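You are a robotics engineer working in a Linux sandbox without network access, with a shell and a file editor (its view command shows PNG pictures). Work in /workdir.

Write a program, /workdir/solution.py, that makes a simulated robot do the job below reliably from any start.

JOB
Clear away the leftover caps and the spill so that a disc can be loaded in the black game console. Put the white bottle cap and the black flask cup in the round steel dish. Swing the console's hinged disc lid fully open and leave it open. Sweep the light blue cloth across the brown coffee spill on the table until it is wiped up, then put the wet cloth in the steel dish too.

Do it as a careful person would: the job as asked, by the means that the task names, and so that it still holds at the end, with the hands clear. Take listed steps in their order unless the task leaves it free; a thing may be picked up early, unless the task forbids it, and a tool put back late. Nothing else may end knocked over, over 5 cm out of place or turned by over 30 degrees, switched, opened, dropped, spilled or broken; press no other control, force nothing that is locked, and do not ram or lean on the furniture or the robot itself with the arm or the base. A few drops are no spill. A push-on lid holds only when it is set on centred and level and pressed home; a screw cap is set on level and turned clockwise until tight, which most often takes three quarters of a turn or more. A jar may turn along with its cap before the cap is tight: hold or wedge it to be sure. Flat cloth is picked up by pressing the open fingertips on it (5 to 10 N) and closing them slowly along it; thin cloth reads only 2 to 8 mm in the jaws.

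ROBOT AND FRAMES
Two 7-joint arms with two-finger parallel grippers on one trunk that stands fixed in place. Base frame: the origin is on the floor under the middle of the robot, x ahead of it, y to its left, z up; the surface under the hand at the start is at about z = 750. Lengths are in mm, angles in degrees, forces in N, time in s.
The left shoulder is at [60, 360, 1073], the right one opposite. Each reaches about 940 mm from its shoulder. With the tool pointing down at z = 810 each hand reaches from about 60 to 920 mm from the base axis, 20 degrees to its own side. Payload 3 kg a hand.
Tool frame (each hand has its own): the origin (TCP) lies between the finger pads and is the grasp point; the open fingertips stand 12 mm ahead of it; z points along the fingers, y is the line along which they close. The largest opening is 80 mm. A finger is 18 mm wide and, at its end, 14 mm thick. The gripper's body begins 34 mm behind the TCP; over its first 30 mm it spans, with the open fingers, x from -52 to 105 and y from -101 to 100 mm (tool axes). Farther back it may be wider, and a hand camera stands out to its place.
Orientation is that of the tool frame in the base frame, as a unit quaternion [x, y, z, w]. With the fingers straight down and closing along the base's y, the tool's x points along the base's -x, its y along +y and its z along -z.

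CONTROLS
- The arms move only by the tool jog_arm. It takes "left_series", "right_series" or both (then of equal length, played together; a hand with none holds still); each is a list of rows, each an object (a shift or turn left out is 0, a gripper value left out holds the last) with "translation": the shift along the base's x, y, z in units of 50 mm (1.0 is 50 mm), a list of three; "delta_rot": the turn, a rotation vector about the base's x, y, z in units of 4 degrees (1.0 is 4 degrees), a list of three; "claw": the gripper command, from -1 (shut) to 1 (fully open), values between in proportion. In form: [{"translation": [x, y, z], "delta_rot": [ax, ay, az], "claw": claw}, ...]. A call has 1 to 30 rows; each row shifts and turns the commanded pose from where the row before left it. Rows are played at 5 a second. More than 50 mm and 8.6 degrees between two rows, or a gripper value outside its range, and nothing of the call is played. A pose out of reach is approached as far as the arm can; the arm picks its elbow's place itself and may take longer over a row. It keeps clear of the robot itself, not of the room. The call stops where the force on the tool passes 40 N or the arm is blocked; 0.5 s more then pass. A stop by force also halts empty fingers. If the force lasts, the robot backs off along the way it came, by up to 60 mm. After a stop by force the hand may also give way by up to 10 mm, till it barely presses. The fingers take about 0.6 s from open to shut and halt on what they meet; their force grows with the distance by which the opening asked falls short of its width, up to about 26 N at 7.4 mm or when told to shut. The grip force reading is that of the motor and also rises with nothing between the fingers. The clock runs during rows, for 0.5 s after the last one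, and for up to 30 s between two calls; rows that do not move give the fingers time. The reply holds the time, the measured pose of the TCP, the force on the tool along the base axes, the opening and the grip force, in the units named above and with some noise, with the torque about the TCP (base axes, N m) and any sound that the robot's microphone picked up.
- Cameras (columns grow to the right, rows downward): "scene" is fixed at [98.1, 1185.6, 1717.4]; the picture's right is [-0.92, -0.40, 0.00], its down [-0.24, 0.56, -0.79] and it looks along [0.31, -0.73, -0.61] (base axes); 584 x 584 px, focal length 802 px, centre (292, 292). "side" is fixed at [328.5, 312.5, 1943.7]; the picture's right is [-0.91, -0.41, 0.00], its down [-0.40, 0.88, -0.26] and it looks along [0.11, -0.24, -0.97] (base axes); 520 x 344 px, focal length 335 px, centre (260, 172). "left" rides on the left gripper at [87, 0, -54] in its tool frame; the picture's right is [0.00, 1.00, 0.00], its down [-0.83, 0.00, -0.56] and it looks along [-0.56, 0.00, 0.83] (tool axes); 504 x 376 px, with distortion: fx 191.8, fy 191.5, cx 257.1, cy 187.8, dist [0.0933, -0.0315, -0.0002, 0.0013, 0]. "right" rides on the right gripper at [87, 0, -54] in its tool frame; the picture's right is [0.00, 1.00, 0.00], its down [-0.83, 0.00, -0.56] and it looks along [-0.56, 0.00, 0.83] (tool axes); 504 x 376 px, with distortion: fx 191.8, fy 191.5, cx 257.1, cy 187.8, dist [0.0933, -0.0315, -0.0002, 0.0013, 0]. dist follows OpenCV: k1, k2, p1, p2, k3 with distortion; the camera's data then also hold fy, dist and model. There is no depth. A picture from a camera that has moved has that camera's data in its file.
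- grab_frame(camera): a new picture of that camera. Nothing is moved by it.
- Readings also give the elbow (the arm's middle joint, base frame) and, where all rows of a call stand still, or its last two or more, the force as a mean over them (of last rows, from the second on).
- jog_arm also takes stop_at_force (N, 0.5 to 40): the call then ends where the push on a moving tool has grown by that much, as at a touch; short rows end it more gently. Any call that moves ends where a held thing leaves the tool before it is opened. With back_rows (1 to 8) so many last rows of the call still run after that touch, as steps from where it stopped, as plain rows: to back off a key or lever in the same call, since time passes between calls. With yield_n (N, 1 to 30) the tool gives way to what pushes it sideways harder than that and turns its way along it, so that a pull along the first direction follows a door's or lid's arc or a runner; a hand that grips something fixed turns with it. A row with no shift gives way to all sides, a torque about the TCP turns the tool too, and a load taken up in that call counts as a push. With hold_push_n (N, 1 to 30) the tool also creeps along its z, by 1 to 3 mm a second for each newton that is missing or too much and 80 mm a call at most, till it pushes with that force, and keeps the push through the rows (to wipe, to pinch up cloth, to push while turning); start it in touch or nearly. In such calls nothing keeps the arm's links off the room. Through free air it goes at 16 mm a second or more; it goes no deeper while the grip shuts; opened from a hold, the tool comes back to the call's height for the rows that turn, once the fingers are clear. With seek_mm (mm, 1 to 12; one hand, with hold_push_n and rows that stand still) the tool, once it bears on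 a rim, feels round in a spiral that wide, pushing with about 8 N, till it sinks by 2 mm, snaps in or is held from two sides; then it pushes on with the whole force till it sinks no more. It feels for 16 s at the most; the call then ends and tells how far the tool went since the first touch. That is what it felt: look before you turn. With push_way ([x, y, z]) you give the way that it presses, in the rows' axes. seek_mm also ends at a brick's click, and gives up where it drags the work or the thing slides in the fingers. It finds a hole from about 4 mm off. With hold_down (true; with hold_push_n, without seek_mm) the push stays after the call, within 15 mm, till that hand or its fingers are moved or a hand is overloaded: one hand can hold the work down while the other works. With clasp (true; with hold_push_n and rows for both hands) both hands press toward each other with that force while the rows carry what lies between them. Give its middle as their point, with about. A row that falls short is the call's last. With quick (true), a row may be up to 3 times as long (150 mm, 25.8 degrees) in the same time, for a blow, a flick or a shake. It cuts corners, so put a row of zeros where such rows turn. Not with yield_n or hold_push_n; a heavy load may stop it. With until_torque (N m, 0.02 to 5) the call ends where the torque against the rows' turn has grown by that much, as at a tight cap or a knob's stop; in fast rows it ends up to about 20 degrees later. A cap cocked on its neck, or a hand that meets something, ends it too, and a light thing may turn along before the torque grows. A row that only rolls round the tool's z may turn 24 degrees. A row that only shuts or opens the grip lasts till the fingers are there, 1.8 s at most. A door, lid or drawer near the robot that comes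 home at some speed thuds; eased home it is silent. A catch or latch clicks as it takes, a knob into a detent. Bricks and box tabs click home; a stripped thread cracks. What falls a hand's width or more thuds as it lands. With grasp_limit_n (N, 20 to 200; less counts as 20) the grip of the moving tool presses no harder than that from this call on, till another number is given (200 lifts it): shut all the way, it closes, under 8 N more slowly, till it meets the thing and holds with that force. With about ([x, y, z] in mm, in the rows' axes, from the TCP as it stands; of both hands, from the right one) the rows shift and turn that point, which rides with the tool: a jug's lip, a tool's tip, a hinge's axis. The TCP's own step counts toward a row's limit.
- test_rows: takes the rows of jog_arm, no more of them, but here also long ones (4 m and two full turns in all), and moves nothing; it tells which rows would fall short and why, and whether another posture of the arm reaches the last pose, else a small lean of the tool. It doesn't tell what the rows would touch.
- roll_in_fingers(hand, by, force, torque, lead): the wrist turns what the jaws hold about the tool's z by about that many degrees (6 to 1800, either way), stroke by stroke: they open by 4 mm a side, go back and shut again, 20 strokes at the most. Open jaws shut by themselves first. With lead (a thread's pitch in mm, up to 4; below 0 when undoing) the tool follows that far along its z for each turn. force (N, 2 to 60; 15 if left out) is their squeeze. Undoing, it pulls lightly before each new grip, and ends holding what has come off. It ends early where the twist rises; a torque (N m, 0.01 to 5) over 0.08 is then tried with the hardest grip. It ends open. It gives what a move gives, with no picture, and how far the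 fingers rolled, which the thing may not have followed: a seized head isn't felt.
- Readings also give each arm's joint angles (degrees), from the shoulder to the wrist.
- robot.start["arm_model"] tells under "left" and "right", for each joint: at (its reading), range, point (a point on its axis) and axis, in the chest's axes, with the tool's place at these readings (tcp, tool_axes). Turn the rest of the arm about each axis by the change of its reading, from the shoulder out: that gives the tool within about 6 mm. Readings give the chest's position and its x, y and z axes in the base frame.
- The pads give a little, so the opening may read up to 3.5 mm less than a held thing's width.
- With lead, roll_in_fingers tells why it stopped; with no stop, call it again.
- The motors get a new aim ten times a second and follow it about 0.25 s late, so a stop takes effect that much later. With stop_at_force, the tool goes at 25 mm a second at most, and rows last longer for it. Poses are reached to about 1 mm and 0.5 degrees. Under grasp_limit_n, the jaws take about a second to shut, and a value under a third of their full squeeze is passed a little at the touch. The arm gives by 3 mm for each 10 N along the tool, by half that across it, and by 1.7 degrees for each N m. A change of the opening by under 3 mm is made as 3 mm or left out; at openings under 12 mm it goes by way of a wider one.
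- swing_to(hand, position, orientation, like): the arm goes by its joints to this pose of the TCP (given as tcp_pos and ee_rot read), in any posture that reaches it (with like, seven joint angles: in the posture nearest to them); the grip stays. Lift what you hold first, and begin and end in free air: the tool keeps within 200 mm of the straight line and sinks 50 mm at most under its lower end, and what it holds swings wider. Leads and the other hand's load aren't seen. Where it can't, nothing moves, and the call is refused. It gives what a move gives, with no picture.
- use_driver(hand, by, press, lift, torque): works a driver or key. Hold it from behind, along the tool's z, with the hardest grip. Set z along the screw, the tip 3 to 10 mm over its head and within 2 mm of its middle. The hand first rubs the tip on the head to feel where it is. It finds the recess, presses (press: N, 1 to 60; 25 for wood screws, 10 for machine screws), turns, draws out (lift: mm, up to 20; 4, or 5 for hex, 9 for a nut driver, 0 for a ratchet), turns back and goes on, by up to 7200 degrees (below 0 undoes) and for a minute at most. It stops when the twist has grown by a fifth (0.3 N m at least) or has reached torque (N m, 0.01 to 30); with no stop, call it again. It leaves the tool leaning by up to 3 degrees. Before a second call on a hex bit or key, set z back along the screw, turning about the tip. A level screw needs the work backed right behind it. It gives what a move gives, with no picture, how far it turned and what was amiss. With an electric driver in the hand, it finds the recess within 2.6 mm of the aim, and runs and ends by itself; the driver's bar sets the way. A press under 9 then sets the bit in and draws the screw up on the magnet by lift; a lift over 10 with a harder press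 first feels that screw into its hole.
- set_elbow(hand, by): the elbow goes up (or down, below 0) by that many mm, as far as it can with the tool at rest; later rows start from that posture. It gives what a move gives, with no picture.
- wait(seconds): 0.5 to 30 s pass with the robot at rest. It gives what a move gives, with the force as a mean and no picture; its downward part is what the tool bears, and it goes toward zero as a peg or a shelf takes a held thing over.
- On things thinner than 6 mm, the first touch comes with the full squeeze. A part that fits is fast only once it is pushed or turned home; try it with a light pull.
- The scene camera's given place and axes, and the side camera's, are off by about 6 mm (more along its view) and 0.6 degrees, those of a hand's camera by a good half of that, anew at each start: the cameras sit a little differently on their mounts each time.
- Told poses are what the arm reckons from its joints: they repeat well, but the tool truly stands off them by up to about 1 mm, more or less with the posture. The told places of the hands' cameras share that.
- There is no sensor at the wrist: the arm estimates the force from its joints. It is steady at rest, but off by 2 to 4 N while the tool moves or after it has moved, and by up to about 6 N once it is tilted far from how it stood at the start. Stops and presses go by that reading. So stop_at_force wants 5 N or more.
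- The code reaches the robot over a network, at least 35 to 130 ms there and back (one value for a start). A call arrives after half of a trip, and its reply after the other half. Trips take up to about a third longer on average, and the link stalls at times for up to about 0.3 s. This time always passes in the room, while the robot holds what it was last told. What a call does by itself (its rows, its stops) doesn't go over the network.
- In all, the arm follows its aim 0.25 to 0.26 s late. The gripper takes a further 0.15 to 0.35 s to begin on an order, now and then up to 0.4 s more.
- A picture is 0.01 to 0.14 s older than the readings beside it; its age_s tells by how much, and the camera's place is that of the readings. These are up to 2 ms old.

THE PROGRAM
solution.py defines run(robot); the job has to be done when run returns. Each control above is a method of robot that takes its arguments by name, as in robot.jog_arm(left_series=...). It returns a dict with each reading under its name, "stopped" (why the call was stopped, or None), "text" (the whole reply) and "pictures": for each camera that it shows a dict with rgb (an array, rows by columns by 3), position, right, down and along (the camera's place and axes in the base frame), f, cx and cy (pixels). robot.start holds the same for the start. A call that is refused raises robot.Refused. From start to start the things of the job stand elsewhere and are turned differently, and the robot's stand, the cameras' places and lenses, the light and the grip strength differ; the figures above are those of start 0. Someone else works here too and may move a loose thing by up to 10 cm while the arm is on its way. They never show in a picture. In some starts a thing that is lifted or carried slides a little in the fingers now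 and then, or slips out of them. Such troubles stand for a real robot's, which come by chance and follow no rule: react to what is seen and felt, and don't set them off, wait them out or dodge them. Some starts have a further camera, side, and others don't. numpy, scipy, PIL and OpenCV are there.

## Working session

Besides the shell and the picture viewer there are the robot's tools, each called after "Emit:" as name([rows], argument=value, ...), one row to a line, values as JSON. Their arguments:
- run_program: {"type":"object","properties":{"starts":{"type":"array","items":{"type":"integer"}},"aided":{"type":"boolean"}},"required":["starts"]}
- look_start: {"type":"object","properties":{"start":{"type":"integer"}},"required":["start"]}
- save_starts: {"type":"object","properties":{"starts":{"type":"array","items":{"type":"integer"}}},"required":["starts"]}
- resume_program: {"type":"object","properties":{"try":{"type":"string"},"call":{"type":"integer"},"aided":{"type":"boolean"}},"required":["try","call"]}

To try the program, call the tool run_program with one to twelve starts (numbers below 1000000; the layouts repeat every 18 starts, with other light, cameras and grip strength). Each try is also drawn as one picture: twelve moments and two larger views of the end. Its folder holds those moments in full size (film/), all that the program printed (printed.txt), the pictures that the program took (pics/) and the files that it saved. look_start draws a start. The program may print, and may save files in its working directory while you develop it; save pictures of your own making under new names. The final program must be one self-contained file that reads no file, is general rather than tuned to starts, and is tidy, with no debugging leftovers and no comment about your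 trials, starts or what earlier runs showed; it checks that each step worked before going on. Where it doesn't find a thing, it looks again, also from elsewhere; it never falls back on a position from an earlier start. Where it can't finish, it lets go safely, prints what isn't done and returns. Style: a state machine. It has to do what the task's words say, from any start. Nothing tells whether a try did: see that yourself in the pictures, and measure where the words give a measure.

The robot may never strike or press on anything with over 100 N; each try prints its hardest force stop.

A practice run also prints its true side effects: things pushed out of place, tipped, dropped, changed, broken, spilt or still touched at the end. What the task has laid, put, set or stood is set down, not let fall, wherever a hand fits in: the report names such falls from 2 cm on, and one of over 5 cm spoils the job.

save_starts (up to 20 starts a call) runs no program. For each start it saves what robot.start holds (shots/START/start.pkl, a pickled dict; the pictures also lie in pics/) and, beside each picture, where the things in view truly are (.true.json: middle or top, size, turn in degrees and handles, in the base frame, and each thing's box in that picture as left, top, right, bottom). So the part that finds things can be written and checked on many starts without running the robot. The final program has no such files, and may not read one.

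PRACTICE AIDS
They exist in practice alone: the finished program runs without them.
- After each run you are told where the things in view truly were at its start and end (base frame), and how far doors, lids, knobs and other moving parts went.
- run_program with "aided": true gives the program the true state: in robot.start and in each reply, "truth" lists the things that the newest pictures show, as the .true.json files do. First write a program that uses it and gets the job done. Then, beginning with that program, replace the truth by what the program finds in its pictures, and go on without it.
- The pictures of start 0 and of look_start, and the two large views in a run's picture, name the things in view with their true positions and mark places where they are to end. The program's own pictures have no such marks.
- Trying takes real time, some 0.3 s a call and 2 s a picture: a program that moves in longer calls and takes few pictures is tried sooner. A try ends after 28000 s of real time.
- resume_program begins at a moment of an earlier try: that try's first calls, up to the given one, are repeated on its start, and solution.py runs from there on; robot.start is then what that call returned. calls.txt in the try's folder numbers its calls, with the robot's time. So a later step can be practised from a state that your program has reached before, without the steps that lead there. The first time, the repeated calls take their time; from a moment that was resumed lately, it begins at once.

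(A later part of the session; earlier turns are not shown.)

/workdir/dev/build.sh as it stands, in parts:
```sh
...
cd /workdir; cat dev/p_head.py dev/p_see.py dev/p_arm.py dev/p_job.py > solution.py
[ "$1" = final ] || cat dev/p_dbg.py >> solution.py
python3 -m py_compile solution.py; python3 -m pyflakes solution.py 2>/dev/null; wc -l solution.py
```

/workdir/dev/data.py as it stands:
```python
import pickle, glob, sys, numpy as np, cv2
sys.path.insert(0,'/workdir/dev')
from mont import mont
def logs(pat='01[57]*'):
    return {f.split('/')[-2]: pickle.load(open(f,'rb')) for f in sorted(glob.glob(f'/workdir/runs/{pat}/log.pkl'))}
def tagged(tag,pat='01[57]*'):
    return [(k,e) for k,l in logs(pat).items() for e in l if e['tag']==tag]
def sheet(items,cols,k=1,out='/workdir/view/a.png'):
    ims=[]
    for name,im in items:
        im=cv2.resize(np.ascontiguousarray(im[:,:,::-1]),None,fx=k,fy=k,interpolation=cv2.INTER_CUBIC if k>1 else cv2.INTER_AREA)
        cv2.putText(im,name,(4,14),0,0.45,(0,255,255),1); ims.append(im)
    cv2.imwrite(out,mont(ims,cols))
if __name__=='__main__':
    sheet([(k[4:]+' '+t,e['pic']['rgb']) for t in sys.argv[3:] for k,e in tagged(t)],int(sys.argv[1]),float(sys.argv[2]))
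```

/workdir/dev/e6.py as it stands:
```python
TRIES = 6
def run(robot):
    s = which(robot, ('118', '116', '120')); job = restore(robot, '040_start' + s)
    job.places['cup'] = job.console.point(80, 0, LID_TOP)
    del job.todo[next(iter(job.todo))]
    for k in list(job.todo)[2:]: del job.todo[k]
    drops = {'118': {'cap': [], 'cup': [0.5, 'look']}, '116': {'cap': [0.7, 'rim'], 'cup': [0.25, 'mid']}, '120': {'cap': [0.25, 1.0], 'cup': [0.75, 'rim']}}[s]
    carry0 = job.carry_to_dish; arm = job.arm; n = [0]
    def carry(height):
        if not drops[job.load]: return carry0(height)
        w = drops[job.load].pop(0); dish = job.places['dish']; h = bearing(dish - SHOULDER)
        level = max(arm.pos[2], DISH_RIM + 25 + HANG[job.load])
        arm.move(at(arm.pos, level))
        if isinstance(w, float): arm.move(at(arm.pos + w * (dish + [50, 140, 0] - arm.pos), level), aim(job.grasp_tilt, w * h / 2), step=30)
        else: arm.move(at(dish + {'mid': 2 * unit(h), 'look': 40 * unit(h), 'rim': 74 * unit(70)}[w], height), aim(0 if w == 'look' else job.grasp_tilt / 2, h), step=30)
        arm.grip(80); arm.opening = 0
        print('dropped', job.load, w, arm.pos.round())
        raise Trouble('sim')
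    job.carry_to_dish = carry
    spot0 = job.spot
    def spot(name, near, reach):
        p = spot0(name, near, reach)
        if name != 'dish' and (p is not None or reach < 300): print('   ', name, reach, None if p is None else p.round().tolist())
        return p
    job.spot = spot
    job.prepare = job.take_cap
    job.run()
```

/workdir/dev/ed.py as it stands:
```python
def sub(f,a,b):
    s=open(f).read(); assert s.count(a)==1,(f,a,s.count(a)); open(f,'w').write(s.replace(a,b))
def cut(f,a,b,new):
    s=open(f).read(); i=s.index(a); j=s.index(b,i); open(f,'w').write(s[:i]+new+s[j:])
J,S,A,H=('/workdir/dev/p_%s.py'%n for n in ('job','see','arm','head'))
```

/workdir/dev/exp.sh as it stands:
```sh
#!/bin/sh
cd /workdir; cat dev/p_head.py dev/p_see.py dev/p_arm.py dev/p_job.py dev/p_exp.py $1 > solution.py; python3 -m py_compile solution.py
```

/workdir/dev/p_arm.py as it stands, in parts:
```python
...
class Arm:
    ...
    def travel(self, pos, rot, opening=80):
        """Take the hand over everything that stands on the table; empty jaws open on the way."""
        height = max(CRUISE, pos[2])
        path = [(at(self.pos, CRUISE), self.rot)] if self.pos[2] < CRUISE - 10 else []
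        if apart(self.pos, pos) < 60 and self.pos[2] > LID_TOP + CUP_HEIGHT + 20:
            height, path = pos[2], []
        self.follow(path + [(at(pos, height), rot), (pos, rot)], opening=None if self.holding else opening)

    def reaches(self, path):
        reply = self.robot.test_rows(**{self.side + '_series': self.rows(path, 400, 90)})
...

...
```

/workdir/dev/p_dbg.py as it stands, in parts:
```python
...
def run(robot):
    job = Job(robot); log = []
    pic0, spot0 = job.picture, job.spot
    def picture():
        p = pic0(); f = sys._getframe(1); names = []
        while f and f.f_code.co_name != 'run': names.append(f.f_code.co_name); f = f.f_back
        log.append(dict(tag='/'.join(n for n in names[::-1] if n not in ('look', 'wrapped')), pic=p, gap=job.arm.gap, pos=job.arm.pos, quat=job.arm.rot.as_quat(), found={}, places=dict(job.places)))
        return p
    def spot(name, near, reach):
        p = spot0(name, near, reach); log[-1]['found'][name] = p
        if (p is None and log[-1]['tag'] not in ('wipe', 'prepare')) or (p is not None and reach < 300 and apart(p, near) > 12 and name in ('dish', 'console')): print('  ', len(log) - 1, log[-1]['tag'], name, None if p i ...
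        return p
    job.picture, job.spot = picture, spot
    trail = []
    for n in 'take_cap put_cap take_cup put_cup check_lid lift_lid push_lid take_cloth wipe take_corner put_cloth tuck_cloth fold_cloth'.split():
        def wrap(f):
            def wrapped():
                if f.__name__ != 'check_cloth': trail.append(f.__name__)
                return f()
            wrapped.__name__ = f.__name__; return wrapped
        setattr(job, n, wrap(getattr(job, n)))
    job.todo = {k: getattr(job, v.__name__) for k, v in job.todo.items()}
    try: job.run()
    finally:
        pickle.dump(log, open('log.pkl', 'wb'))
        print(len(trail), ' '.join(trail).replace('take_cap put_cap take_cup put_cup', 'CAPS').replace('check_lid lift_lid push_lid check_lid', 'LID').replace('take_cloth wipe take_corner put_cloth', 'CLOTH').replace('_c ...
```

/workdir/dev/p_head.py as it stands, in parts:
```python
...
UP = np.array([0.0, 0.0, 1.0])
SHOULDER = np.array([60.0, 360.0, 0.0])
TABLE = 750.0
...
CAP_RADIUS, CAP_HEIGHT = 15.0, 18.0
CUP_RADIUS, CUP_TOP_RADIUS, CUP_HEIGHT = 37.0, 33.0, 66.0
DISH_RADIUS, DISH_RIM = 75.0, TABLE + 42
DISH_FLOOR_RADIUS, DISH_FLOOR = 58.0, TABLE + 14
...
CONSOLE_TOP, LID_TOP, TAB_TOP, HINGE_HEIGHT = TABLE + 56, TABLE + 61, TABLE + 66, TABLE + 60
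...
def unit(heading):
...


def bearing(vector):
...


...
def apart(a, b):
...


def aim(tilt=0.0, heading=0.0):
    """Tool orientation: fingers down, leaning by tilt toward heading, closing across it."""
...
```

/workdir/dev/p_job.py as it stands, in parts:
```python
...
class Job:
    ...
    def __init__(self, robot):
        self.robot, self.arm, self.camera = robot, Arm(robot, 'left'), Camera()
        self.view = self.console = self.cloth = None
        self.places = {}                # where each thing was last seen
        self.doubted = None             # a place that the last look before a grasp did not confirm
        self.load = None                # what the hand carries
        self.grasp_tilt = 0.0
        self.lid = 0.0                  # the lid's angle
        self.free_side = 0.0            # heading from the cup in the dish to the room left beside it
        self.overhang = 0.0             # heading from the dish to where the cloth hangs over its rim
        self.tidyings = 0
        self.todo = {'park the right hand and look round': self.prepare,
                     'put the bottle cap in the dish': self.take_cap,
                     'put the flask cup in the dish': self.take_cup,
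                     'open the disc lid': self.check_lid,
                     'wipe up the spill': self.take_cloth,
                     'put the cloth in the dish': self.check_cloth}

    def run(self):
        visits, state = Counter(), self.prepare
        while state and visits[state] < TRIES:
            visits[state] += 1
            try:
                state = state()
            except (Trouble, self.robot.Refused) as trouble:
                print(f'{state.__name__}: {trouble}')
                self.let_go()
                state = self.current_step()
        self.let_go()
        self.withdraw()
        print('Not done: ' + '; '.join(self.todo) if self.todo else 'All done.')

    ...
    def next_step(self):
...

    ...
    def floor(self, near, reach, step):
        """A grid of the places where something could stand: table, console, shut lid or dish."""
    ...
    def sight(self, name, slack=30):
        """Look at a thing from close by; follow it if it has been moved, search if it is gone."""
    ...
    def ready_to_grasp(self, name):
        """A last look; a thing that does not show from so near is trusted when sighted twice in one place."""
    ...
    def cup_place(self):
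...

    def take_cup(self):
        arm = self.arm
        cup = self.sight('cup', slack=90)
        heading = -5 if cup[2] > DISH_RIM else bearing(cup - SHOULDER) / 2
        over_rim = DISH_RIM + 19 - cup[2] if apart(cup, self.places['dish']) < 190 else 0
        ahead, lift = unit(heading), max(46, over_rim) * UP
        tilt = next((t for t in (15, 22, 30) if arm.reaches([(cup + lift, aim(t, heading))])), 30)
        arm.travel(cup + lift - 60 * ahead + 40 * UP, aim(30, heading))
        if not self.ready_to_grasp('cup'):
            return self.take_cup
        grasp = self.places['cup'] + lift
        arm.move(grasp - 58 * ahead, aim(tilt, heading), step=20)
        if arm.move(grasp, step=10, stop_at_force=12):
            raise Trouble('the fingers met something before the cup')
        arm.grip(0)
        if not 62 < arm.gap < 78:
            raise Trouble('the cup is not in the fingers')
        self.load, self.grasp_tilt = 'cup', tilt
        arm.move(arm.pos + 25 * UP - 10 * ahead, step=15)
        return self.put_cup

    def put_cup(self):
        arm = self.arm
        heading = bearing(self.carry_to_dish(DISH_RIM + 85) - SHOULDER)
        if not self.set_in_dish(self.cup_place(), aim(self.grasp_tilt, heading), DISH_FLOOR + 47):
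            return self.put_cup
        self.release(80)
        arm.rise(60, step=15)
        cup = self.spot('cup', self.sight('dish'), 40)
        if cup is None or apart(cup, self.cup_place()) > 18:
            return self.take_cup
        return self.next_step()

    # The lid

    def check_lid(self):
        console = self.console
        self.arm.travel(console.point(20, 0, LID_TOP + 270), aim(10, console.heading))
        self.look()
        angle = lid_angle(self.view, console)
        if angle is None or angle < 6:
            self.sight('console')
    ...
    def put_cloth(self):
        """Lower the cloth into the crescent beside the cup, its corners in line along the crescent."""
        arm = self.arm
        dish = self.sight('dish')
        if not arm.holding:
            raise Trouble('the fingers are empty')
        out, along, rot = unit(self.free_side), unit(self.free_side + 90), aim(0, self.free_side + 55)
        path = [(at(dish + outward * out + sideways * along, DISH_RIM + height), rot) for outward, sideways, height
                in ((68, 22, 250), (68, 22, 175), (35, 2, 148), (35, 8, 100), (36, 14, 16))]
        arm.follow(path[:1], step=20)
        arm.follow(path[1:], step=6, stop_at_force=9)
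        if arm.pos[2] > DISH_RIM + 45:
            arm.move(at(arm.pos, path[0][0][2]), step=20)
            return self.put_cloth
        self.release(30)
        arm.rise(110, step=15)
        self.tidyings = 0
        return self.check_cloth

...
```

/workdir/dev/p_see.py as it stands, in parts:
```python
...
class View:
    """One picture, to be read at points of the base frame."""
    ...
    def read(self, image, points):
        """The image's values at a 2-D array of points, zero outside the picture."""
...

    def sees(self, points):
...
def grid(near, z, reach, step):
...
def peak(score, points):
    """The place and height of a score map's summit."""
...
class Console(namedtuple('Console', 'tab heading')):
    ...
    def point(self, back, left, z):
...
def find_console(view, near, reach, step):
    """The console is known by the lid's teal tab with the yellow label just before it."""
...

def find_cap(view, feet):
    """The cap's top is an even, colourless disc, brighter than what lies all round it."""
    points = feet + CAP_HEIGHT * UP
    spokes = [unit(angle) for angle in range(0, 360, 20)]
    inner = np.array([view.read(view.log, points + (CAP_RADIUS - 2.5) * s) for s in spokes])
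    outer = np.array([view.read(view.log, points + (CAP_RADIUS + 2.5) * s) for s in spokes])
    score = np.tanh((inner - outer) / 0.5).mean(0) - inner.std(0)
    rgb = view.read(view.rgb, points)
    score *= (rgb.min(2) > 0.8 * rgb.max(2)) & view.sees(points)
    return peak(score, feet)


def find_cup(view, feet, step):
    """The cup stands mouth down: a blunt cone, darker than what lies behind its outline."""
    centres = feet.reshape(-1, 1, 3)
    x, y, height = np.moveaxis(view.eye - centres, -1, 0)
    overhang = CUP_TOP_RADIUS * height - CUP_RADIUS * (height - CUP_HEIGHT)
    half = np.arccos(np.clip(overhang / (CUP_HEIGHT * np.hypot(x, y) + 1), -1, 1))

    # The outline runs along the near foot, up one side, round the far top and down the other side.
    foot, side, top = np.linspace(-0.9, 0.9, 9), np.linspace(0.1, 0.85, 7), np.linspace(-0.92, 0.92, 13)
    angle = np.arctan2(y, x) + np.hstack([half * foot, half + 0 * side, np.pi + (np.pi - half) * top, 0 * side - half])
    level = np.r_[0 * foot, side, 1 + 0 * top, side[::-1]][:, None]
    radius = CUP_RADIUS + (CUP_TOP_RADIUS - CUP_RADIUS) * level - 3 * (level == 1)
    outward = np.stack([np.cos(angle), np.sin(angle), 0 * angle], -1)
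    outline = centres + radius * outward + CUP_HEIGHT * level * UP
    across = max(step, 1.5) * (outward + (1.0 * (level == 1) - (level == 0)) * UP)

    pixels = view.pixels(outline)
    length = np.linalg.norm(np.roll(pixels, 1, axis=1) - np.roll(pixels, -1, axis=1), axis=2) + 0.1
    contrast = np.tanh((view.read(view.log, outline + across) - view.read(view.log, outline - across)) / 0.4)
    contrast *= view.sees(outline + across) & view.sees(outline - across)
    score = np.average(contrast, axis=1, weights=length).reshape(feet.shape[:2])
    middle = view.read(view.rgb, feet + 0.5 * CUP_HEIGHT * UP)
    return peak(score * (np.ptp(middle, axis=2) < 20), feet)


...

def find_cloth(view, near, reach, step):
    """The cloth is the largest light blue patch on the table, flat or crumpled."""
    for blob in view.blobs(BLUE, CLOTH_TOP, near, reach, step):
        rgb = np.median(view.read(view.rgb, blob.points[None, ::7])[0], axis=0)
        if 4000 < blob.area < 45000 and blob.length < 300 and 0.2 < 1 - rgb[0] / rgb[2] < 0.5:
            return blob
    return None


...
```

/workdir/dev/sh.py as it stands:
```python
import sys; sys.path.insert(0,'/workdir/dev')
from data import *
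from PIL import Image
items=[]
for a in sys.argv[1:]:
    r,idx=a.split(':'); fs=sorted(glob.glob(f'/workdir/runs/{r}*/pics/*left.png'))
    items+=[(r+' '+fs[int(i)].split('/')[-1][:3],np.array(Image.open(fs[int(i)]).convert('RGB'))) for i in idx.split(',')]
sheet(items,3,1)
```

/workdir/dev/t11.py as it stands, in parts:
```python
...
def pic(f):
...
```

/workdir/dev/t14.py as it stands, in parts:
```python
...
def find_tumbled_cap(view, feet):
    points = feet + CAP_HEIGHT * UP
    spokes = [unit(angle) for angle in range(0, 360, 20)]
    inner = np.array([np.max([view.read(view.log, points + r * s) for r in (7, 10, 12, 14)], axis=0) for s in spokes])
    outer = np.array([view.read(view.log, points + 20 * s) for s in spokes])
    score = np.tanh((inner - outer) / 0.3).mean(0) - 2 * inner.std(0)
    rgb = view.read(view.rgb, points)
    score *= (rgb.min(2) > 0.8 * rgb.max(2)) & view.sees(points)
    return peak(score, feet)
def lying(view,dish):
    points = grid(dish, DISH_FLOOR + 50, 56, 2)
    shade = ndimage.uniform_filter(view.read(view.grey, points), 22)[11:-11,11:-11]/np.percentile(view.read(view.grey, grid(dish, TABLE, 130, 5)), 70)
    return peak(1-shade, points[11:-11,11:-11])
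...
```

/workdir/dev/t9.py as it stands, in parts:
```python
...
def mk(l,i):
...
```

```bash
cd /workdir && sed -i "s/    return peak(score, feet)/    return peak(score*MASK(feet), feet)/; s/^def lying/D=np.zeros(3)\nMASK=lambda f:(np.linalg.norm((f-D)[...,:2],axis=2)>85)\ndef lying/" dev/t14.py && python3 dev/t14.py | tail -22
```

```text
(0.86, '107', 1, [-44.0, -142.0, -67.0], 327)
(0.76, '103', 1, [-243.0, -4.0, -67.0], 349)
(0.75, '105', 1, [-170.0, 62.0, -67.0], 323)
(0.74, '114', 2, [-79.0, -231.0, -67.0], 322)
(0.73, '109', 2, [-85.0, -229.0, -67.0], 319)
(0.73, '108', 2, [-89.0, -231.0, -67.0], 352)
(0.73, '103', 2, [-81.0, -232.0, -67.0], 346)
(0.72, '119', 2, [-90.0, -232.0, -67.0], 277)
(0.72, '115', 2, [-80.0, -231.0, -67.0], 313)
(0.72, '113', 2, [-72.0, -231.0, -67.0], 369)
(0.72, '111', 2, [-83.0, -228.0, -67.0], 326)
(0.72, '110', 2, [-64.0, -230.0, -67.0], 345)
(0.72, '105', 2, [-86.0, -232.0, -67.0], 312)
(0.71, '118', 2, [-85.0, -231.0, -67.0], 290)
(0.71, '117', 2, [-77.0, -230.0, -67.0], 308)
(0.71, '107', 2, [-88.0, -232.0, -67.0], 258)
(0.71, '104', 2, [-92.0, -232.0, -67.0], 319)
(0.71, '102', 2, [-92.0, -233.0, -67.0], 315)
(0.71, '101', 2, [-78.0, -233.0, -67.0], 288)
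(0.7, '113', 1, [-180.0, 79.0, -67.0], 312)
(0.69, '119', 1, [-218.0, 4.0, -67.0], 335)
(0.69, '109', 1, [-203.0, -30.0, -67.0], 313)
```

```bash
cd /workdir && sed -i "s|    score = np.tanh((inner - outer) / 0.3).mean(0) - 2 \* inner.std(0)|    score = np.percentile(inner, 25, axis=0) - np.percentile(outer, 85, axis=0)|" dev/t14.py && python3 dev/t14.py | sed -n '1,2p;7,18p'
```

```text
33 [462.7  27.1 750. ] 0.30703735 0.5883361
35 [463.8  26.7 750. ] 0.1505251 0.39711288
(0.53, '107', 1, [-44.0, -142.0, -67.0], 327)
(0.44, '102', 1, [-42.0, -146.0, -67.0], 375)
(0.29, '112', 17, [-35.0, 6.0, -67.0], 540)
(0.28, '105', 1, [-172.0, 63.0, -67.0], 322)
(0.25, '103', 1, [-208.0, -50.0, -67.0], 331)
(0.21, '130', 17, [-38.0, 2.0, -67.0], 535)
(0.21, '111', 2, [-0.0, -261.0, -67.0], 415)
(0.2, '109', 1, [-13.0, -275.0, -67.0], 388)
(0.19, '117', 2, [-2.0, -261.0, -67.0], 373)
(0.18, '110', 2, [-0.0, -260.0, -67.0], 408)
(0.17, '117', 1, [-14.0, -278.0, -67.0], 358)
(0.15, '114', 16, [-367.0, -298.0, -67.0], 86)
```

```bash
cd /workdir && cat > dev/t15.py <<'E'
exec(open('/workdir/dev/t11.py').read().split("\nif __name__")[0])
def find_up(view, feet):
    points = feet + CAP_HEIGHT * UP
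    spokes = [unit(angle) for angle in range(0, 360, 20)]
    inner,wall,outer = (np.array([view.read(view.log, points + r * s) for s in spokes]) for r in (10,13.3,17.5))
    score = np.tanh((wall - np.maximum(outer,inner)) / 0.15).mean(0) - wall.std(0)
    rgb = view.read(view.rgb, points)
    score *= (rgb.min(2) > 0.7 * rgb.max(2)) & view.sees(points)
    return peak(score, feet)
l=logs('040_start116')['040_start116']; job=mk(l,2)
for n in (33,35):
    v=View(pic(f'runs/045_start116/pics/{n:03d}_left.png'),job.camera,80)
    for st in (1.5,3):
        p,s=find_up(v,grid([510,36],TABLE,140,st)); print(n,st,p,s,find_up(v,grid(p,TABLE,6,.75)), find_cap(v,grid([510,36],TABLE,140,st)))
A=[]
for k,l in {**logs('01[89]*'),**logs('039*'),**logs('040*')}.items():
    if not l or l[0]['tag']!='prepare' or 'dish' not in l[2]['places']: continue
    for i,e in enumerate(l):
        if i<4 or e['tag']=='wipe':
            j=mk(l,i); j.console=find_console(mk(l,2).view,l[2]['places']['console'],140,.6); D=l[2]['places']['dish']; T=l[2]['places']['console']; j.places['dish']=D
            p,s=find_up(j.view,j.floor(T-[200,100,0],250,3.)); p,s=find_up(j.view,j.floor(p,6,.75))
            A.append((round(float(s),2),k[-3:],i,(p-T).round().tolist(),round(apart(p,D))))
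print(*sorted(A)[::-1][:8],sep='\n')
E
python3 dev/t15.py
```

```text
33 1.5 [462.7  27.7 750. ] 0.90663785 (array([462.8,  27.8, 750. ]), np.float32(0.94699275)) (array([463. ,  27.9, 750. ]), np.float32(0.48973608))
33 3 [462.  27. 750.] 0.90663785 (array([462.8,  27.8, 750. ]), np.float32(0.9460593)) (array([462.,  27., 750.]), np.float32(0.44686136))
35 1.5 [464.4  27.  750. ] 0.7532549 (array([464.4,  27.3, 750. ]), np.float32(0.79059696)) (array([463.6,  27. , 750. ]), np.float32(0.39064315))
35 3 [465.  27. 750.] 0.7532549 (array([464.4,  27.3, 750. ]), np.float32(0.7871728)) (array([465.,  27., 750.]), np.float32(0.3376243))
(0.13, '103', 2, [-33.0, -66.0, -11.0], 454)
(0.1, '118', 1, [-231.0, -207.0, -67.0], 147)
(0.09, '130', 0, [-147.0, -339.0, -67.0], 280)
(0.09, '120', 2, [-29.0, -67.0, -11.0], 414)
(0.09, '115', 2, [-30.0, -64.0, -11.0], 388)
(0.09, '100', 3, [-126.0, 16.0, -67.0], 354)
(0.08, '119', 2, [-30.0, -65.0, -11.0], 405)
(0.08, '113', 2, [-32.0, -63.0, -11.0], 395)
```

```bash
cd /workdir && python3 - <<'E'
exec(open('/workdir/dev/ed.py').read())
cut(S,'def find_cap(','def find_cup(','''def find_cap(view, feet):
    """The cap is colourless and brighter than what lies round it: an even disc or, mouth up, a thin ring."""
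    points = feet + CAP_HEIGHT * UP
    spokes = [unit(angle) for angle in range(0, 360, 20)]
    hollow, top, wall, outside = (np.array([view.read(view.log, points + (CAP_RADIUS + offset) * s) for s in spokes])
                                  for offset in (-5, -2.5, -1.7, 2.5))
    disc = np.tanh((top - outside) / 0.5).mean(0) - top.std(0)
    ring = np.tanh((wall - np.maximum(hollow, outside)) / 0.15).mean(0) - wall.std(0)
    rgb = view.read(view.rgb, points)
    return peak(np.maximum(disc, ring) * (rgb.min(2) > 0.78 * rgb.max(2)) * view.sees(points), feet)


''')
sub(S,'def find_cloth(','''def find_lying_cup(view, dish):
    """A cup on its side in the dish shows only as a patch that is darker than any reflection there."""
    points, inner = grid(dish, DISH_FLOOR + 50, 56, 2), np.s_[11:-11, 11:-11]
    table = np.percentile(view.read(view.grey, grid(dish, TABLE, 130, 5)), 70)
    place, darkness = peak(1 - ndimage.uniform_filter(view.read(view.grey, points), 22)[inner] / table, points[inner])
    return place if darkness > 0.58 else None


def find_cloth(''')
cut(J,"    def take_cup(self):","        if not self.ready_to_grasp('cup')",'''    def check_cup(self):
        """The cup is to stand at its place in the dish; if it has fallen in on its side, it stays so."""
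        if apart(self.places['cup'], self.places['dish']) > 2 * DISH_RADIUS:
            return self.take_cup
        dish = self.sight('dish')
        cup = self.spot('cup', dish, 40)
        if cup is not None:
            return self.next_step() if apart(cup, self.cup_place()) < 18 else self.take_cup
        cup, heading = find_lying_cup(self.view, dish), bearing(dish - SHOULDER)
        if cup is None:
            return self.take_cup
        self.free_side = heading + np.clip(bearing(unit(bearing(dish - cup) - heading)), -75, 75)
        return self.next_step()

    def take_cup(self):
        """The open jaws come at the cup from the side, so that they slide round it."""
        arm = self.arm
        cup = self.sight('cup', slack=90)
        over_rim = DISH_RIM + 19 - cup[2] if apart(cup, self.places['dish']) < 190 else 0
        lift, straight = max(46, over_rim) * UP, -5 if cup[2] > DISH_RIM else bearing(cup - SHOULDER) / 2

        def way_in(tilt, heading):
            before = cup + lift - 60 * unit(heading)
            return [(before + 40 * UP, aim(min(30, tilt + 15), heading)), (before, aim(tilt, heading)),
                    (cup + lift, aim(tilt, heading))]

        choices = [(tilt, straight + turn) for turn in (0, -30, -60) for tilt in (15, 22, 30, 0)]
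        tilt, heading = next((choice for choice in choices if arm.reaches(way_in(*choice))), choices[2])
        ahead = unit(heading)
        arm.travel(*way_in(tilt, heading)[0])
''')
cut(J,"        cup = self.spot('cup', self.sight('dish'), 40)","    # The lid","        return self.check_cup\n\n")
sub(J,"'put the flask cup in the dish': self.take_cup","'put the flask cup in the dish': self.check_cup")
sub(J,'''        visits, state = Counter(), self.prepare
        while state and visits[state] < TRIES:
            visits[state] += 1
''','''        state = self.prepare
        while state and self.visits[state] < TRIES:
            self.visits[state] += 1
''')
sub(J,"        self.tidyings = 0\n        self.todo","        self.tidyings = 0\n        self.visits = Counter()\n        self.todo")
sub(J,"if arm.pos[2] > DISH_RIM + 45:","if arm.pos[2] > DISH_RIM + (45 if self.visits[self.put_cloth] < 3 else 75):")
s=open('dev/e6.py').read()
s=s.replace("    for k in list(job.todo)[2:]: del job.todo[k]\n","    for k in list(job.todo)[2:]:\n        if s != '118' or 'lid' in k: del job.todo[k]\n").replace("'cup': [0.5, 'look']","'cup': ['look']").replace("'cap': [0.25, 1.0]","'cap': []")
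open('dev/e6.py','w').write(s)
sub('dev/p_dbg.py',"put_cup check_lid","put_cup check_cup check_lid"); sub('dev/p_dbg.py',"'take_cap put_cap take_cup put_cup', 'CAPS'","'take_cap put_cap check_cup take_cup put_cup check_cup', 'CAPS'")
E
dev/exp.sh dev/e6.py
```

```text
(no output)
```

Emit:
resume_program(try="040_start118", call=9)

```text
start 118: the program ran to its end; ended at 198 s after 90 calls; force stops 0; side effects: none; picture: runs/047_start118/film.png
truly, at the start (base frame, mm): bottle cap middle [800.0, 120.0, 819.0], turned -90.0 degrees; steel parts dish middle [390.0, -88.0, 771.0], turned 173.0 degrees; flask cup middle [870.0, 170.0, 844.0], turned -90.0 degrees; disc lid middle [846.0, 153.0, 809.0], turned to -0.0 degrees (shut 0.0, open 100.0); microfibre cloth middle [400.0, 378.0, 753.0], its own corners [[304.0, 461.0, 754.0], [316.0, 283.0, 753.0], [495.0, 295.0, 755.0], [484.0, 474.0, 753.0]], 100% lying open; right thumb stick middle [607.0, 591.0, 791.0], turned to 0.0 degrees (shut 0.0, open 20.0); right stick dome middle [607.0, 591.0, 778.0], turned to -0.0 degrees (shut 0.0, open 20.0); number four button middle [582.0, 606.0, 779.0], slid to -0.0 (shut 0.0, open 2.0); number three button middle [582.0, 625.0, 779.0], slid to -0.0 (shut 0.0, open 2.0); video lead middle [712.0, 351.0, 754.0]; hook pick middle [595.0, -105.0, 758.0], turned 1.0 degrees; link button middle [606.0, 635.0, 779.0], slid to -0.0 (shut 0.0, open 2.0); small usb plug middle [676.0, 548.0, 754.0], turned 175.0 degrees; number two button middle [582.0, 644.0, 779.0], slid to -0.0 (shut 0.0, open 2.0); wooden toothpick middle [565.0, -152.0, 751.0], turned 13.0 degrees; cotton bud middle [570.0, -58.0, 752.0], turned 17.0 degrees
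truly, at the end (base frame, mm): bottle cap middle [409.0, -44.0, 773.0], turned -158.0 degrees; steel parts dish middle [391.0, -87.0, 771.0], turned 171.0 degrees; flask cup middle [369.0, -69.0, 806.0], turned -154.0 degrees; disc lid middle [846.0, 153.0, 809.0], turned to -0.0 degrees (shut 0.0, open 100.0); microfibre cloth middle [409.0, -110.0, 789.0], its own corners [[417.0, -102.0, 767.0], [352.0, -118.0, 812.0], [444.0, -113.0, 767.0], [467.0, -83.0, 799.0]], 23% lying open; flowered mug middle [609.0, -670.0, 802.0], turned -132.0 degrees; torch button middle [545.0, 70.0, 770.0], slid to -0.0 (shut 0.0, open 2.0); pocket torch middle [545.0, 85.0, 760.0], turned -90.0 degrees; console video plug middle [615.0, 197.0, 755.0], turned -140.0 degrees
truly, parts that move: disc lid turns from 0 (shut) to 100 (open) degrees: -0 at the start, -0 to -0 on the way, -0 at the end; right thumb stick turns from 0 (shut) to 20 (open) degrees: 0 at the start, 0 to 0 on the way, 0 at the end; right stick dome turns from 0 (shut) to 20 (open) degrees: -0 at the start, -0 to -0 on the way, -0 at the end; number four button slides from 0 (shut) to 2 (open) mm: -0 at the start, -0 to -0 on the way, -0 at the end; number three button slides from 0 (shut) to 2 (open) mm: -0 at the start, -0 to -0 on the way, -0 at the end; link button slides from 0 (shut) to 2 (open) mm: -0 at the start, -0 to -0 on the way, -0 at the end; number two button slides from 0 (shut) to 2 (open) mm: -0 at the start, -0 to -0 on the way, -0 at the end; console power button slides from 0 (shut) to 2 (open) mm: -0 at the start, -0 to -0 on the way, -0 at the end
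restored 040_start118 3 take_cap/sight 0.41
    cap 140 [800.0, 119.0, 811.0]
    cup 160 [872.0, 169.0, 811.0]
    cap 20 [801.0, 119.0, 811.0]
    cap 70 [429.0, -81.0, 764.0]
    cup 140 [873.0, 169.0, 811.0]
    cup 20 [868.0, 169.0, 811.0]
dropped cup look [ 416. -122.  878.]
put_cup: sim
    cup 40 [412.0, -96.0, 764.0]
    cup 140 [412.0, -96.0, 764.0]
    cup 20 [411.0, -93.0, 764.0]
    cup 40 [372.0, -84.0, 764.0]
    spill 140 [459.0, 179.0, 750.0]
    cloth 140 [400.0, 377.0, 754.0]
    spill 100 None
    cloth 140 [393.0, 383.0, 754.0]
    cloth 140 [394.0, 379.0, 754.0]
cloth in/out 7620 348 92.0
All done.
```

Emit:
resume_program(try="040_start116", call=9)

```text
start 116: the program ran to its end; ended at 228 s after 136 calls; force stops 0; side effects: none; picture: runs/048_start116/film.png
truly, at the start (base frame, mm): bottle cap middle [750.0, 170.0, 819.0], turned -90.0 degrees; steel parts dish middle [357.0, -162.0, 771.0], turned -171.0 degrees; flask cup middle [820.0, 220.0, 844.0], turned -90.0 degrees; disc lid middle [796.0, 203.0, 809.0], turned to -0.0 degrees (shut 0.0, open 100.0); microfibre cloth middle [350.0, 428.0, 753.0], its own corners [[254.0, 511.0, 754.0], [266.0, 333.0, 753.0], [445.0, 345.0, 755.0], [434.0, 524.0, 753.0]], 100% lying open; alcohol bottle middle [527.0, -238.0, 846.0], turned -38.0 degrees; hook pick middle [545.0, -55.0, 758.0], turned 1.0 degrees; wooden toothpick middle [515.0, -102.0, 751.0], turned 13.0 degrees; cotton bud middle [520.0, -8.0, 752.0], turned 17.0 degrees; small glass dish middle [575.0, -145.0, 767.0], turned -90.0 degrees; torch button middle [495.0, 120.0, 770.0], slid to -0.0 (shut 0.0, open 2.0); pocket torch middle [495.0, 135.0, 760.0], turned -90.0 degrees; monitor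 screen middle [890.0, 570.0, 988.0], turned to -0.0 degrees (shut -3.0, open 12.0); video lead middle [662.0, 402.0, 754.0]; right thumb stick middle [557.0, 641.0, 791.0], turned to 0.0 degrees (shut 0.0, open 20.0); right stick dome middle [557.0, 641.0, 778.0], turned to -0.0 degrees (shut 0.0, open 20.0)
truly, at the end (base frame, mm): bottle cap middle [402.0, -164.0, 773.0], turned 157.0 degrees; steel parts dish middle [360.0, -163.0, 771.0], turned -174.0 degrees; flask cup middle [705.0, 163.0, 845.0], turned -98.0 degrees; disc lid middle [796.0, 203.0, 809.0], turned to -0.0 degrees (shut 0.0, open 100.0); microfibre cloth middle [350.0, 428.0, 753.0], its own corners [[254.0, 511.0, 754.0], [266.0, 333.0, 753.0], [445.0, 345.0, 755.0], [434.0, 524.0, 753.0]], 100% lying open; flowered mug middle [559.0, -620.0, 802.0], turned -131.0 degrees; pocket torch middle [495.0, 135.0, 760.0], turned -91.0 degrees; console video plug middle [565.0, 247.0, 755.0], turned -140.0 degrees; alcohol bottle middle [527.0, -238.0, 846.0], turned -38.0 degrees; cotton bud middle [520.0, -8.0, 752.0], turned 17.0 degrees
truly, parts that move: disc lid turns from 0 (shut) to 100 (open) degrees: -0 at the start, -0 to -0 on the way, -0 at the end; torch button slides from 0 (shut) to 2 (open) mm: -0 at the start, -0 to -0 on the way, -0 at the end; monitor screen turns from -3 (shut) to 12 (open) degrees: -0 at the start, -0 to -0 on the way, -0 at the end; right thumb stick turns from 0 (shut) to 20 (open) degrees: 0 at the start, 0 to 0 on the way, 0 at the end; right stick dome turns from 0 (shut) to 20 (open) degrees: -0 at the start, -0 to -0 on the way, -0 at the end; console power button slides from 0 (shut) to 2 (open) mm: -0 at the start, -0 to -0 on the way, -0 at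 the end; power strip switch turns from -12 (shut) to 12 (open) degrees: 12 at the start, 12 to 12 on the way, 12 at the end; blue case lid turns from 0 (shut) to 178 (open) degrees: -0 at the start, -0 to -0 on the way, -0 at the end
restored 040_start116 3 take_cap/sight 0.65
    cap 140 [751.0, 171.0, 811.0]
    cup 160 [823.0, 220.0, 811.0]
    cap 20 [752.0, 172.0, 811.0]
dropped cap 0.7 [510.  35. 861.]
put_cap: sim
    cap 140 [506.0, 56.0, 750.0]
    cup 160 None
    cap 20 [507.0, 55.0, 750.0]
dropped cap rim [385. -93. 862.]
put_cap: sim
    cap 140 [388.0, -71.0, 750.0]
    cup 160 None
    cap 20 None
    cap 140 [388.0, -71.0, 750.0]
    cup 160 None
    cap 20 None
    cap 70 [403.0, -164.0, 764.0]
    cup 140 [823.0, 220.0, 811.0]
    cup 20 [820.0, 221.0, 811.0]
dropped cup 0.25 [711. 160. 882.]
put_cup: sim
    cup 140 None
take_cup: the cup is nowhere to be seen
    cup 140 None
take_cup: the cup is nowhere to be seen
    cup 140 None
take_cup: the cup is nowhere to be seen
    cup 140 None
take_cup: the cup is nowhere to be seen
    cup 140 None
take_cup: the cup is nowhere to be seen
Not done: put the flask cup in the dish
```

Emit:
resume_program(try="040_start120", call=9)

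```text
start 120: the program ran to its end; ended at 164 s after 108 calls; force stops 0; side effects: flask/cap was dropped, not set down; flask cup was let fall 5 cm into its place; picture: runs/049_start120/film.png
truly, at the start (base frame, mm): bottle cap middle [750.0, 170.0, 819.0], turned -90.0 degrees; steel parts dish middle [305.0, -27.0, 771.0], turned -156.0 degrees; flask cup middle [820.0, 220.0, 844.0], turned -90.0 degrees; disc lid middle [796.0, 203.0, 809.0], turned to -0.0 degrees (shut 0.0, open 100.0); microfibre cloth middle [350.0, 428.0, 753.0], its own corners [[254.0, 511.0, 754.0], [266.0, 333.0, 753.0], [445.0, 345.0, 755.0], [434.0, 524.0, 753.0]], 100% lying open; right thumb stick middle [557.0, 641.0, 791.0], turned to 0.0 degrees (shut 0.0, open 20.0); console video plug middle [565.0, 247.0, 755.0], turned -140.0 degrees; right stick dome middle [557.0, 641.0, 778.0], turned to -0.0 degrees (shut 0.0, open 20.0); hook pick middle [545.0, -55.0, 758.0], turned 1.0 degrees; video lead middle [662.0, 402.0, 754.0]; number four button middle [532.0, 656.0, 779.0], slid to -0.0 (shut 0.0, open 2.0); cotton bud middle [520.0, -8.0, 752.0], turned 17.0 degrees
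truly, at the end (base frame, mm): bottle cap middle [345.0, -25.0, 773.0], turned -98.0 degrees; steel parts dish middle [305.0, -27.0, 771.0], turned -156.0 degrees; flask cup middle [355.0, 159.0, 787.0], turned 164.0 degrees; disc lid middle [796.0, 203.0, 809.0], turned to -0.0 degrees (shut 0.0, open 100.0); microfibre cloth middle [350.0, 428.0, 753.0], its own corners [[254.0, 511.0, 754.0], [266.0, 333.0, 753.0], [445.0, 345.0, 755.0], [434.0, 524.0, 753.0]], 100% lying open; flowered mug middle [559.0, -620.0, 802.0], turned -131.0 degrees; torch button middle [495.0, 120.0, 770.0], slid to -0.0 (shut 0.0, open 2.0); pocket torch middle [495.0, 135.0, 760.0], turned -90.0 degrees; console video plug middle [565.0, 247.0, 755.0], turned -140.0 degrees; alcohol bottle middle [589.0, -279.0, 846.0], turned 42.0 degrees
truly, parts that move: disc lid turns from 0 (shut) to 100 (open) degrees: -0 at the start, -0 to -0 on the way, -0 at the end; right thumb stick turns from 0 (shut) to 20 (open) degrees: 0 at the start, 0 to 0 on the way, 0 at the end; right stick dome turns from 0 (shut) to 20 (open) degrees: -0 at the start, -0 to -0 on the way, -0 at the end; number four button slides from 0 (shut) to 2 (open) mm: -0 at the start, -0 to -0 on the way, -0 at the end; console power button slides from 0 (shut) to 2 (open) mm: -0 at the start, -0 to -0 on the way, -0 at the end; power strip switch turns from -12 (shut) to 12 (open) degrees: 12 at the start, 12 to 12 on the way, 12 at the end; torch button slides from 0 (shut) to 2 (open) mm: -0 at the start, -0 to -0 on the way, -0 at the end; monitor power button slides from 0 (shut) to 2 (open) mm: -0 at the start, -0 to -0 on the way, -0 at the end
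restored 040_start120 3 take_cap/sight 0.28
    cap 140 [750.0, 170.0, 811.0]
    cup 160 [820.0, 220.0, 811.0]
    cap 20 [751.0, 171.0, 811.0]
    cap 70 [346.0, -25.0, 764.0]
    cup 140 [821.0, 220.0, 811.0]
    cup 20 [818.0, 220.0, 811.0]
dropped cup 0.75 [468. 140. 881.]
put_cup: sim
    cup 140 [378.0, 138.0, 750.0]
    cup 140 [381.0, 148.0, 750.0]
take_cup: the left hand did not get to [323.0, 165.0, 836.0]
    cup 140 [379.0, 142.0, 750.0]
    cup 20 [385.0, 137.0, 750.0]
dropped cup rim [330.  43. 877.]
put_cup: sim
    cup 40 None
    cup 140 [358.0, 163.0, 750.0]
    cup 140 None
    cup 360 [353.0, 155.0, 750.0]
    cup 140 None
    cup 360 [353.0, 155.0, 750.0]
    cup 140 None
take_cup: the cup is not where it seemed to be
    cup 140 None
    cup 360 [354.0, 156.0, 750.0]
    cup 140 None
    cup 360 [354.0, 156.0, 750.0]
    cup 140 None
    cup 360 [353.0, 156.0, 750.0]
    cup 140 None
take_cup: the cup is not where it seemed to be
    cup 140 None
    cup 360 [353.0, 156.0, 750.0]
    cup 140 None
    cup 360 [355.0, 155.0, 750.0]
    cup 140 None
    cup 360 [353.0, 156.0, 750.0]
    cup 140 None
take_cup: the cup is not where it seemed to be
Not done: put the flask cup in the dish
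```

```bash
cd /workdir && ls runs/048*/pics/*left.png | wc -l; python3 dev/sh.py 048:5,6,11,12,13 049:9,10,11,12
```

```text
43
```

View /workdir/view/a.png

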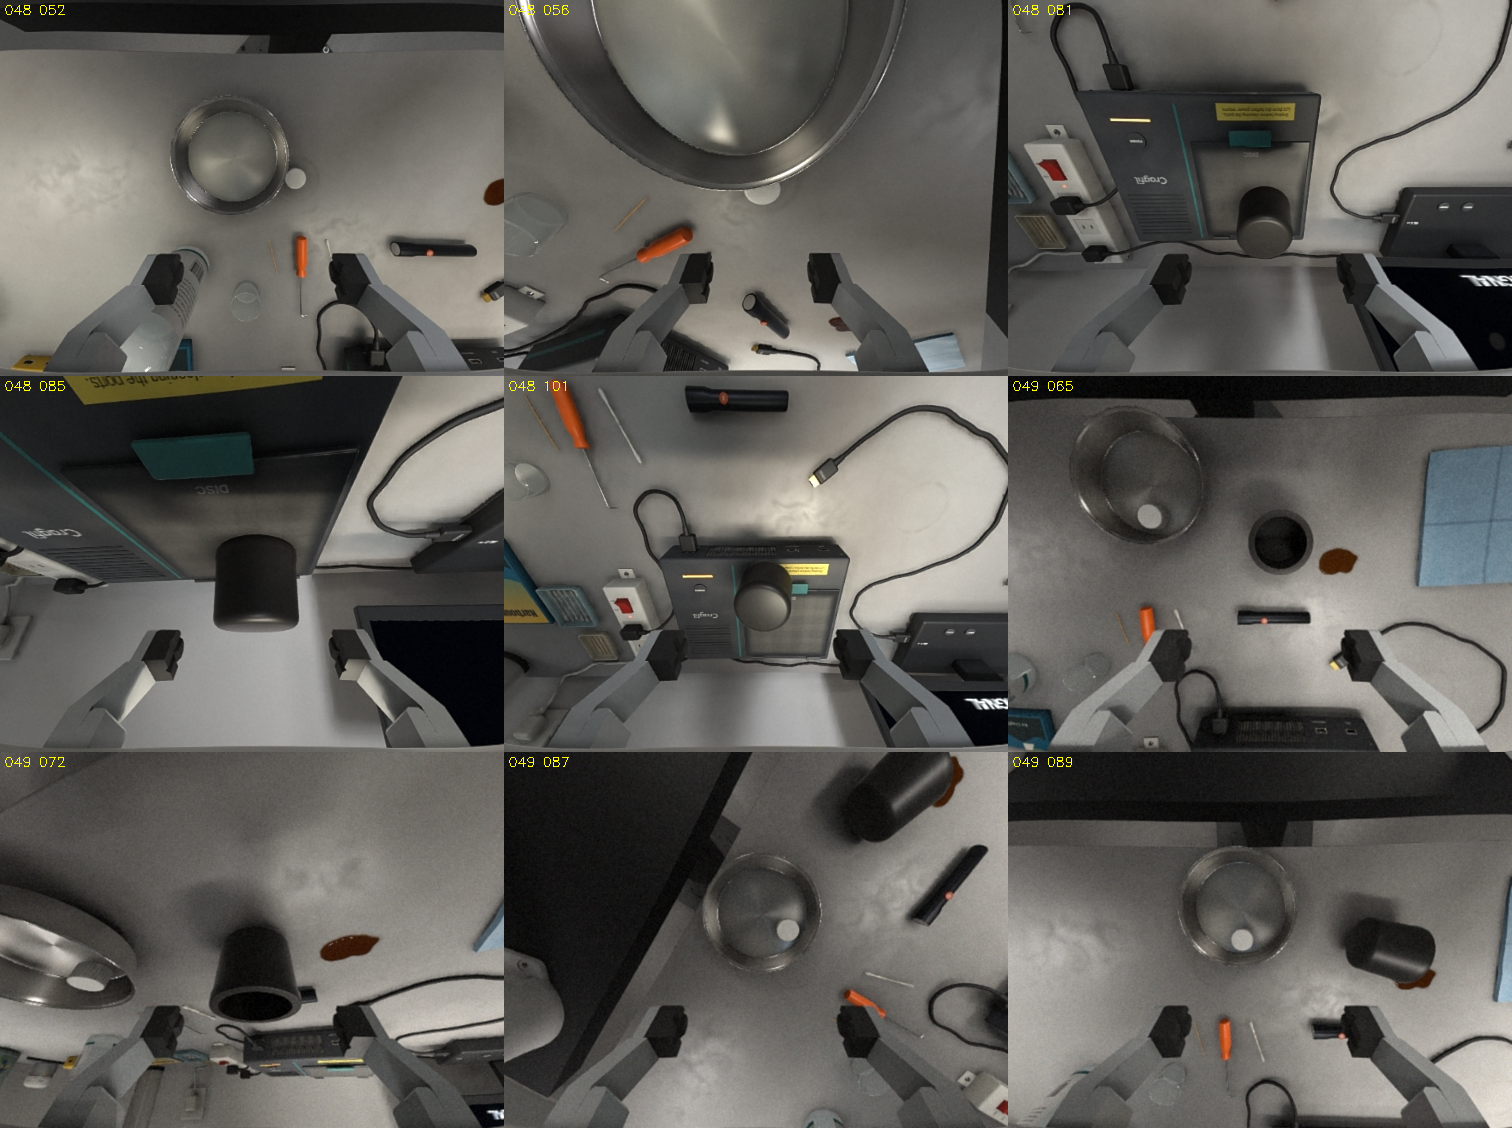

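```bash
cd /workdir
cat > dev/t16.py <<'E'
exec(open('/workdir/dev/t11.py').read().split("\nif __name__")[0])
def find_cup2(view, feet, step, eps=0.012):
    centres = feet.reshape(-1, 1, 3)
    x, y, height = np.moveaxis(view.eye - centres, -1, 0)
    overhang = CUP_TOP_RADIUS * height - CUP_RADIUS * (height - CUP_HEIGHT)
    half = np.arccos(np.clip(overhang / (CUP_HEIGHT * np.hypot(x, y) + 1), -1, 1))
    foot, side, top = np.linspace(-0.9, 0.9, 9), np.linspace(0.1, 0.85, 7), np.linspace(-0.92, 0.92, 13)
    angle = np.arctan2(y, x) + np.hstack([half * foot, half + 0 * side, np.pi + (np.pi - half) * top, 0 * side - half])
    level = np.r_[0 * foot, side, 1 + 0 * top, side[::-1]][:, None]
    radius = CUP_RADIUS + (CUP_TOP_RADIUS - CUP_RADIUS) * level - 3 * (level == 1)
    outward = np.stack([np.cos(angle), np.sin(angle), 0 * angle], -1)
    outline = centres + radius * outward + CUP_HEIGHT * level * UP
    pixels = view.pixels(outline) @ [1, 1j]
    tangent = np.roll(pixels, 1, axis=1) - np.roll(pixels, -1, axis=1) + 1e-3
    image = cv2.GaussianBlur(view.log, (0, 0), 0.4 * step)
    slope = np.gradient(image, axis=1) + 1j * np.gradient(image, axis=0)
    edges = slope ** 2 / (np.abs(slope) ** 2 + eps ** 2) * view.clear
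    seen = view.read(edges.real.astype(np.float32), outline) + 1j * view.read(edges.imag.astype(np.float32), outline)
    score = np.average(-(seen * np.conj(tangent / np.abs(tangent)) ** 2).real, axis=1, weights=np.abs(tangent)).reshape(feet.shape[:2])
    middle = view.read(view.rgb, feet + 0.5 * CUP_HEIGHT * UP)
    return peak(score * (np.ptp(middle, axis=2) < 20), feet)
def two(job,near,reach):
    r,s0=find_cup2(job.view,job.floor(near,reach,4),4); return find_cup2(job.view,job.floor(r,7,.7),2)
if __name__=='__main__':
  l=logs('040_start116')['040_start116']; job=mk(l,2); job.console=find_console(job.view,job.places['console'],140,.6)
  for f in sorted(glob.glob('runs/048*/pics/*left.png'))[13:19]:
    job.view=View(pic(f),job.camera,80); T=np.array([705,163,811.]); p,s=two(job,T,140); print(f[-12:],(p-T),round(s,2), find_cup2(job.view,grid(T,808,9,1),2), round(find_cup(job.view,grid(T,808,9,1),2)[1],2))
  from collections import defaultdict
  R=defaultdict(list)
  for k,l in {**logs('01[89]*'),**logs('039*'),**logs('040*')}.items():
    if not l or l[0]['tag']!='prepare': continue
    job=mk(l,2); job.console=con=find_console(job.view,job.places['console'],140,.6)
    if con is None: continue
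    T=con.point(105,17,LID_TOP); gone=False
    for i,e in enumerate(l):
        gone|=e['tag'].startswith('put_cup')
        if (k[-3:]=='109' and i>8) or e['gap']<70 or 'cap/still' in e['tag'] or (gone and e['tag'] not in('check_lid','check_lid/sight','wipe')) or e['tag'] in('prepare/sight','put_cap/sight'): continue
        job.view=View(e['pic'],job.camera,e['gap']); job.places=dict(e['places'])
        near,reach=(T,20) if 'still' in e['tag'] else (T,140) if e['tag'][:4] in('take','chec') else (e['pos']+[70,0,0],360)
        p,s=two(job,near,reach); R[e['tag']].append([*(p-T)[:2],s])
  np.set_printoptions(precision=2)
  for t,r in R.items(): r=np.array(r); print(t,len(r),*np.percentile(r,[0,50,100],axis=0))
E
python3 dev/t16.py
```

```text
101_left.png [ 9.7  1.8 -5. ] 0.82 (array([713. , 164.5, 808. ]), np.float64(0.8148382671538932)) 0.48
103_left.png [ 7.5  0.7 -5. ] 0.65 (array([708.5, 160.9, 808. ]), np.float64(0.6572548541540155)) 0.37
105_left.png [ 9.  -4.4 -5. ] 0.74 (array([712. , 159.2, 808. ]), np.float64(0.7454518859820017)) 0.44
108_left.png [ -71.  -146.3  -61. ] 0.51 (array([699.1, 161.8, 808. ]), np.float64(0.20622964126186769)) 0.16
110_left.png [ -78.4 -146.1  -61. ] 0.49 (array([712.5, 166.2, 808. ]), np.float64(0.43866025602632586)) 0.41
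113_left.png [  -2.5 -107.4   -5. ] 0.28 (array([697., 158., 808.]), np.float64(0.0)) 0.0
prepare 19 [-557.97 -380.38    0.45] [-469.61 -234.24    0.61] [-35.14 163.67   0.65]
take_cap/sight 32 [-142.3 -142.3    0. ] [-2.93 -1.27  0.85] [ 0.63 64.58  0.89]
take_cup/sight 18 [-3.22 -1.43  0.82] [ 0.23 -0.17  0.84] [2.78 0.97 0.92]
take_cup/still_there 18 [-3.54 -0.03  0.89] [-0.35  0.61  0.93] [1.08 1.45 0.94]
check_lid 34 [-38.2  -78.58   0.41] [-18.86 146.32   0.55] [137.52 146.38   0.58]
check_lid/sight 17 [-56.46 -32.46   0.44] [-22.27 143.95   0.47] [-16.68 145.43   0.51]
wipe 17 [-544.15 -296.35    0.35] [-513.22 -197.2     0.64] [-266.61  189.55    0.83]
take_cap/sight/search 1 [ -47.91 -138.85    0.35] [ -47.91 -138.85    0.35] [ -47.91 -138.85    0.35]
```

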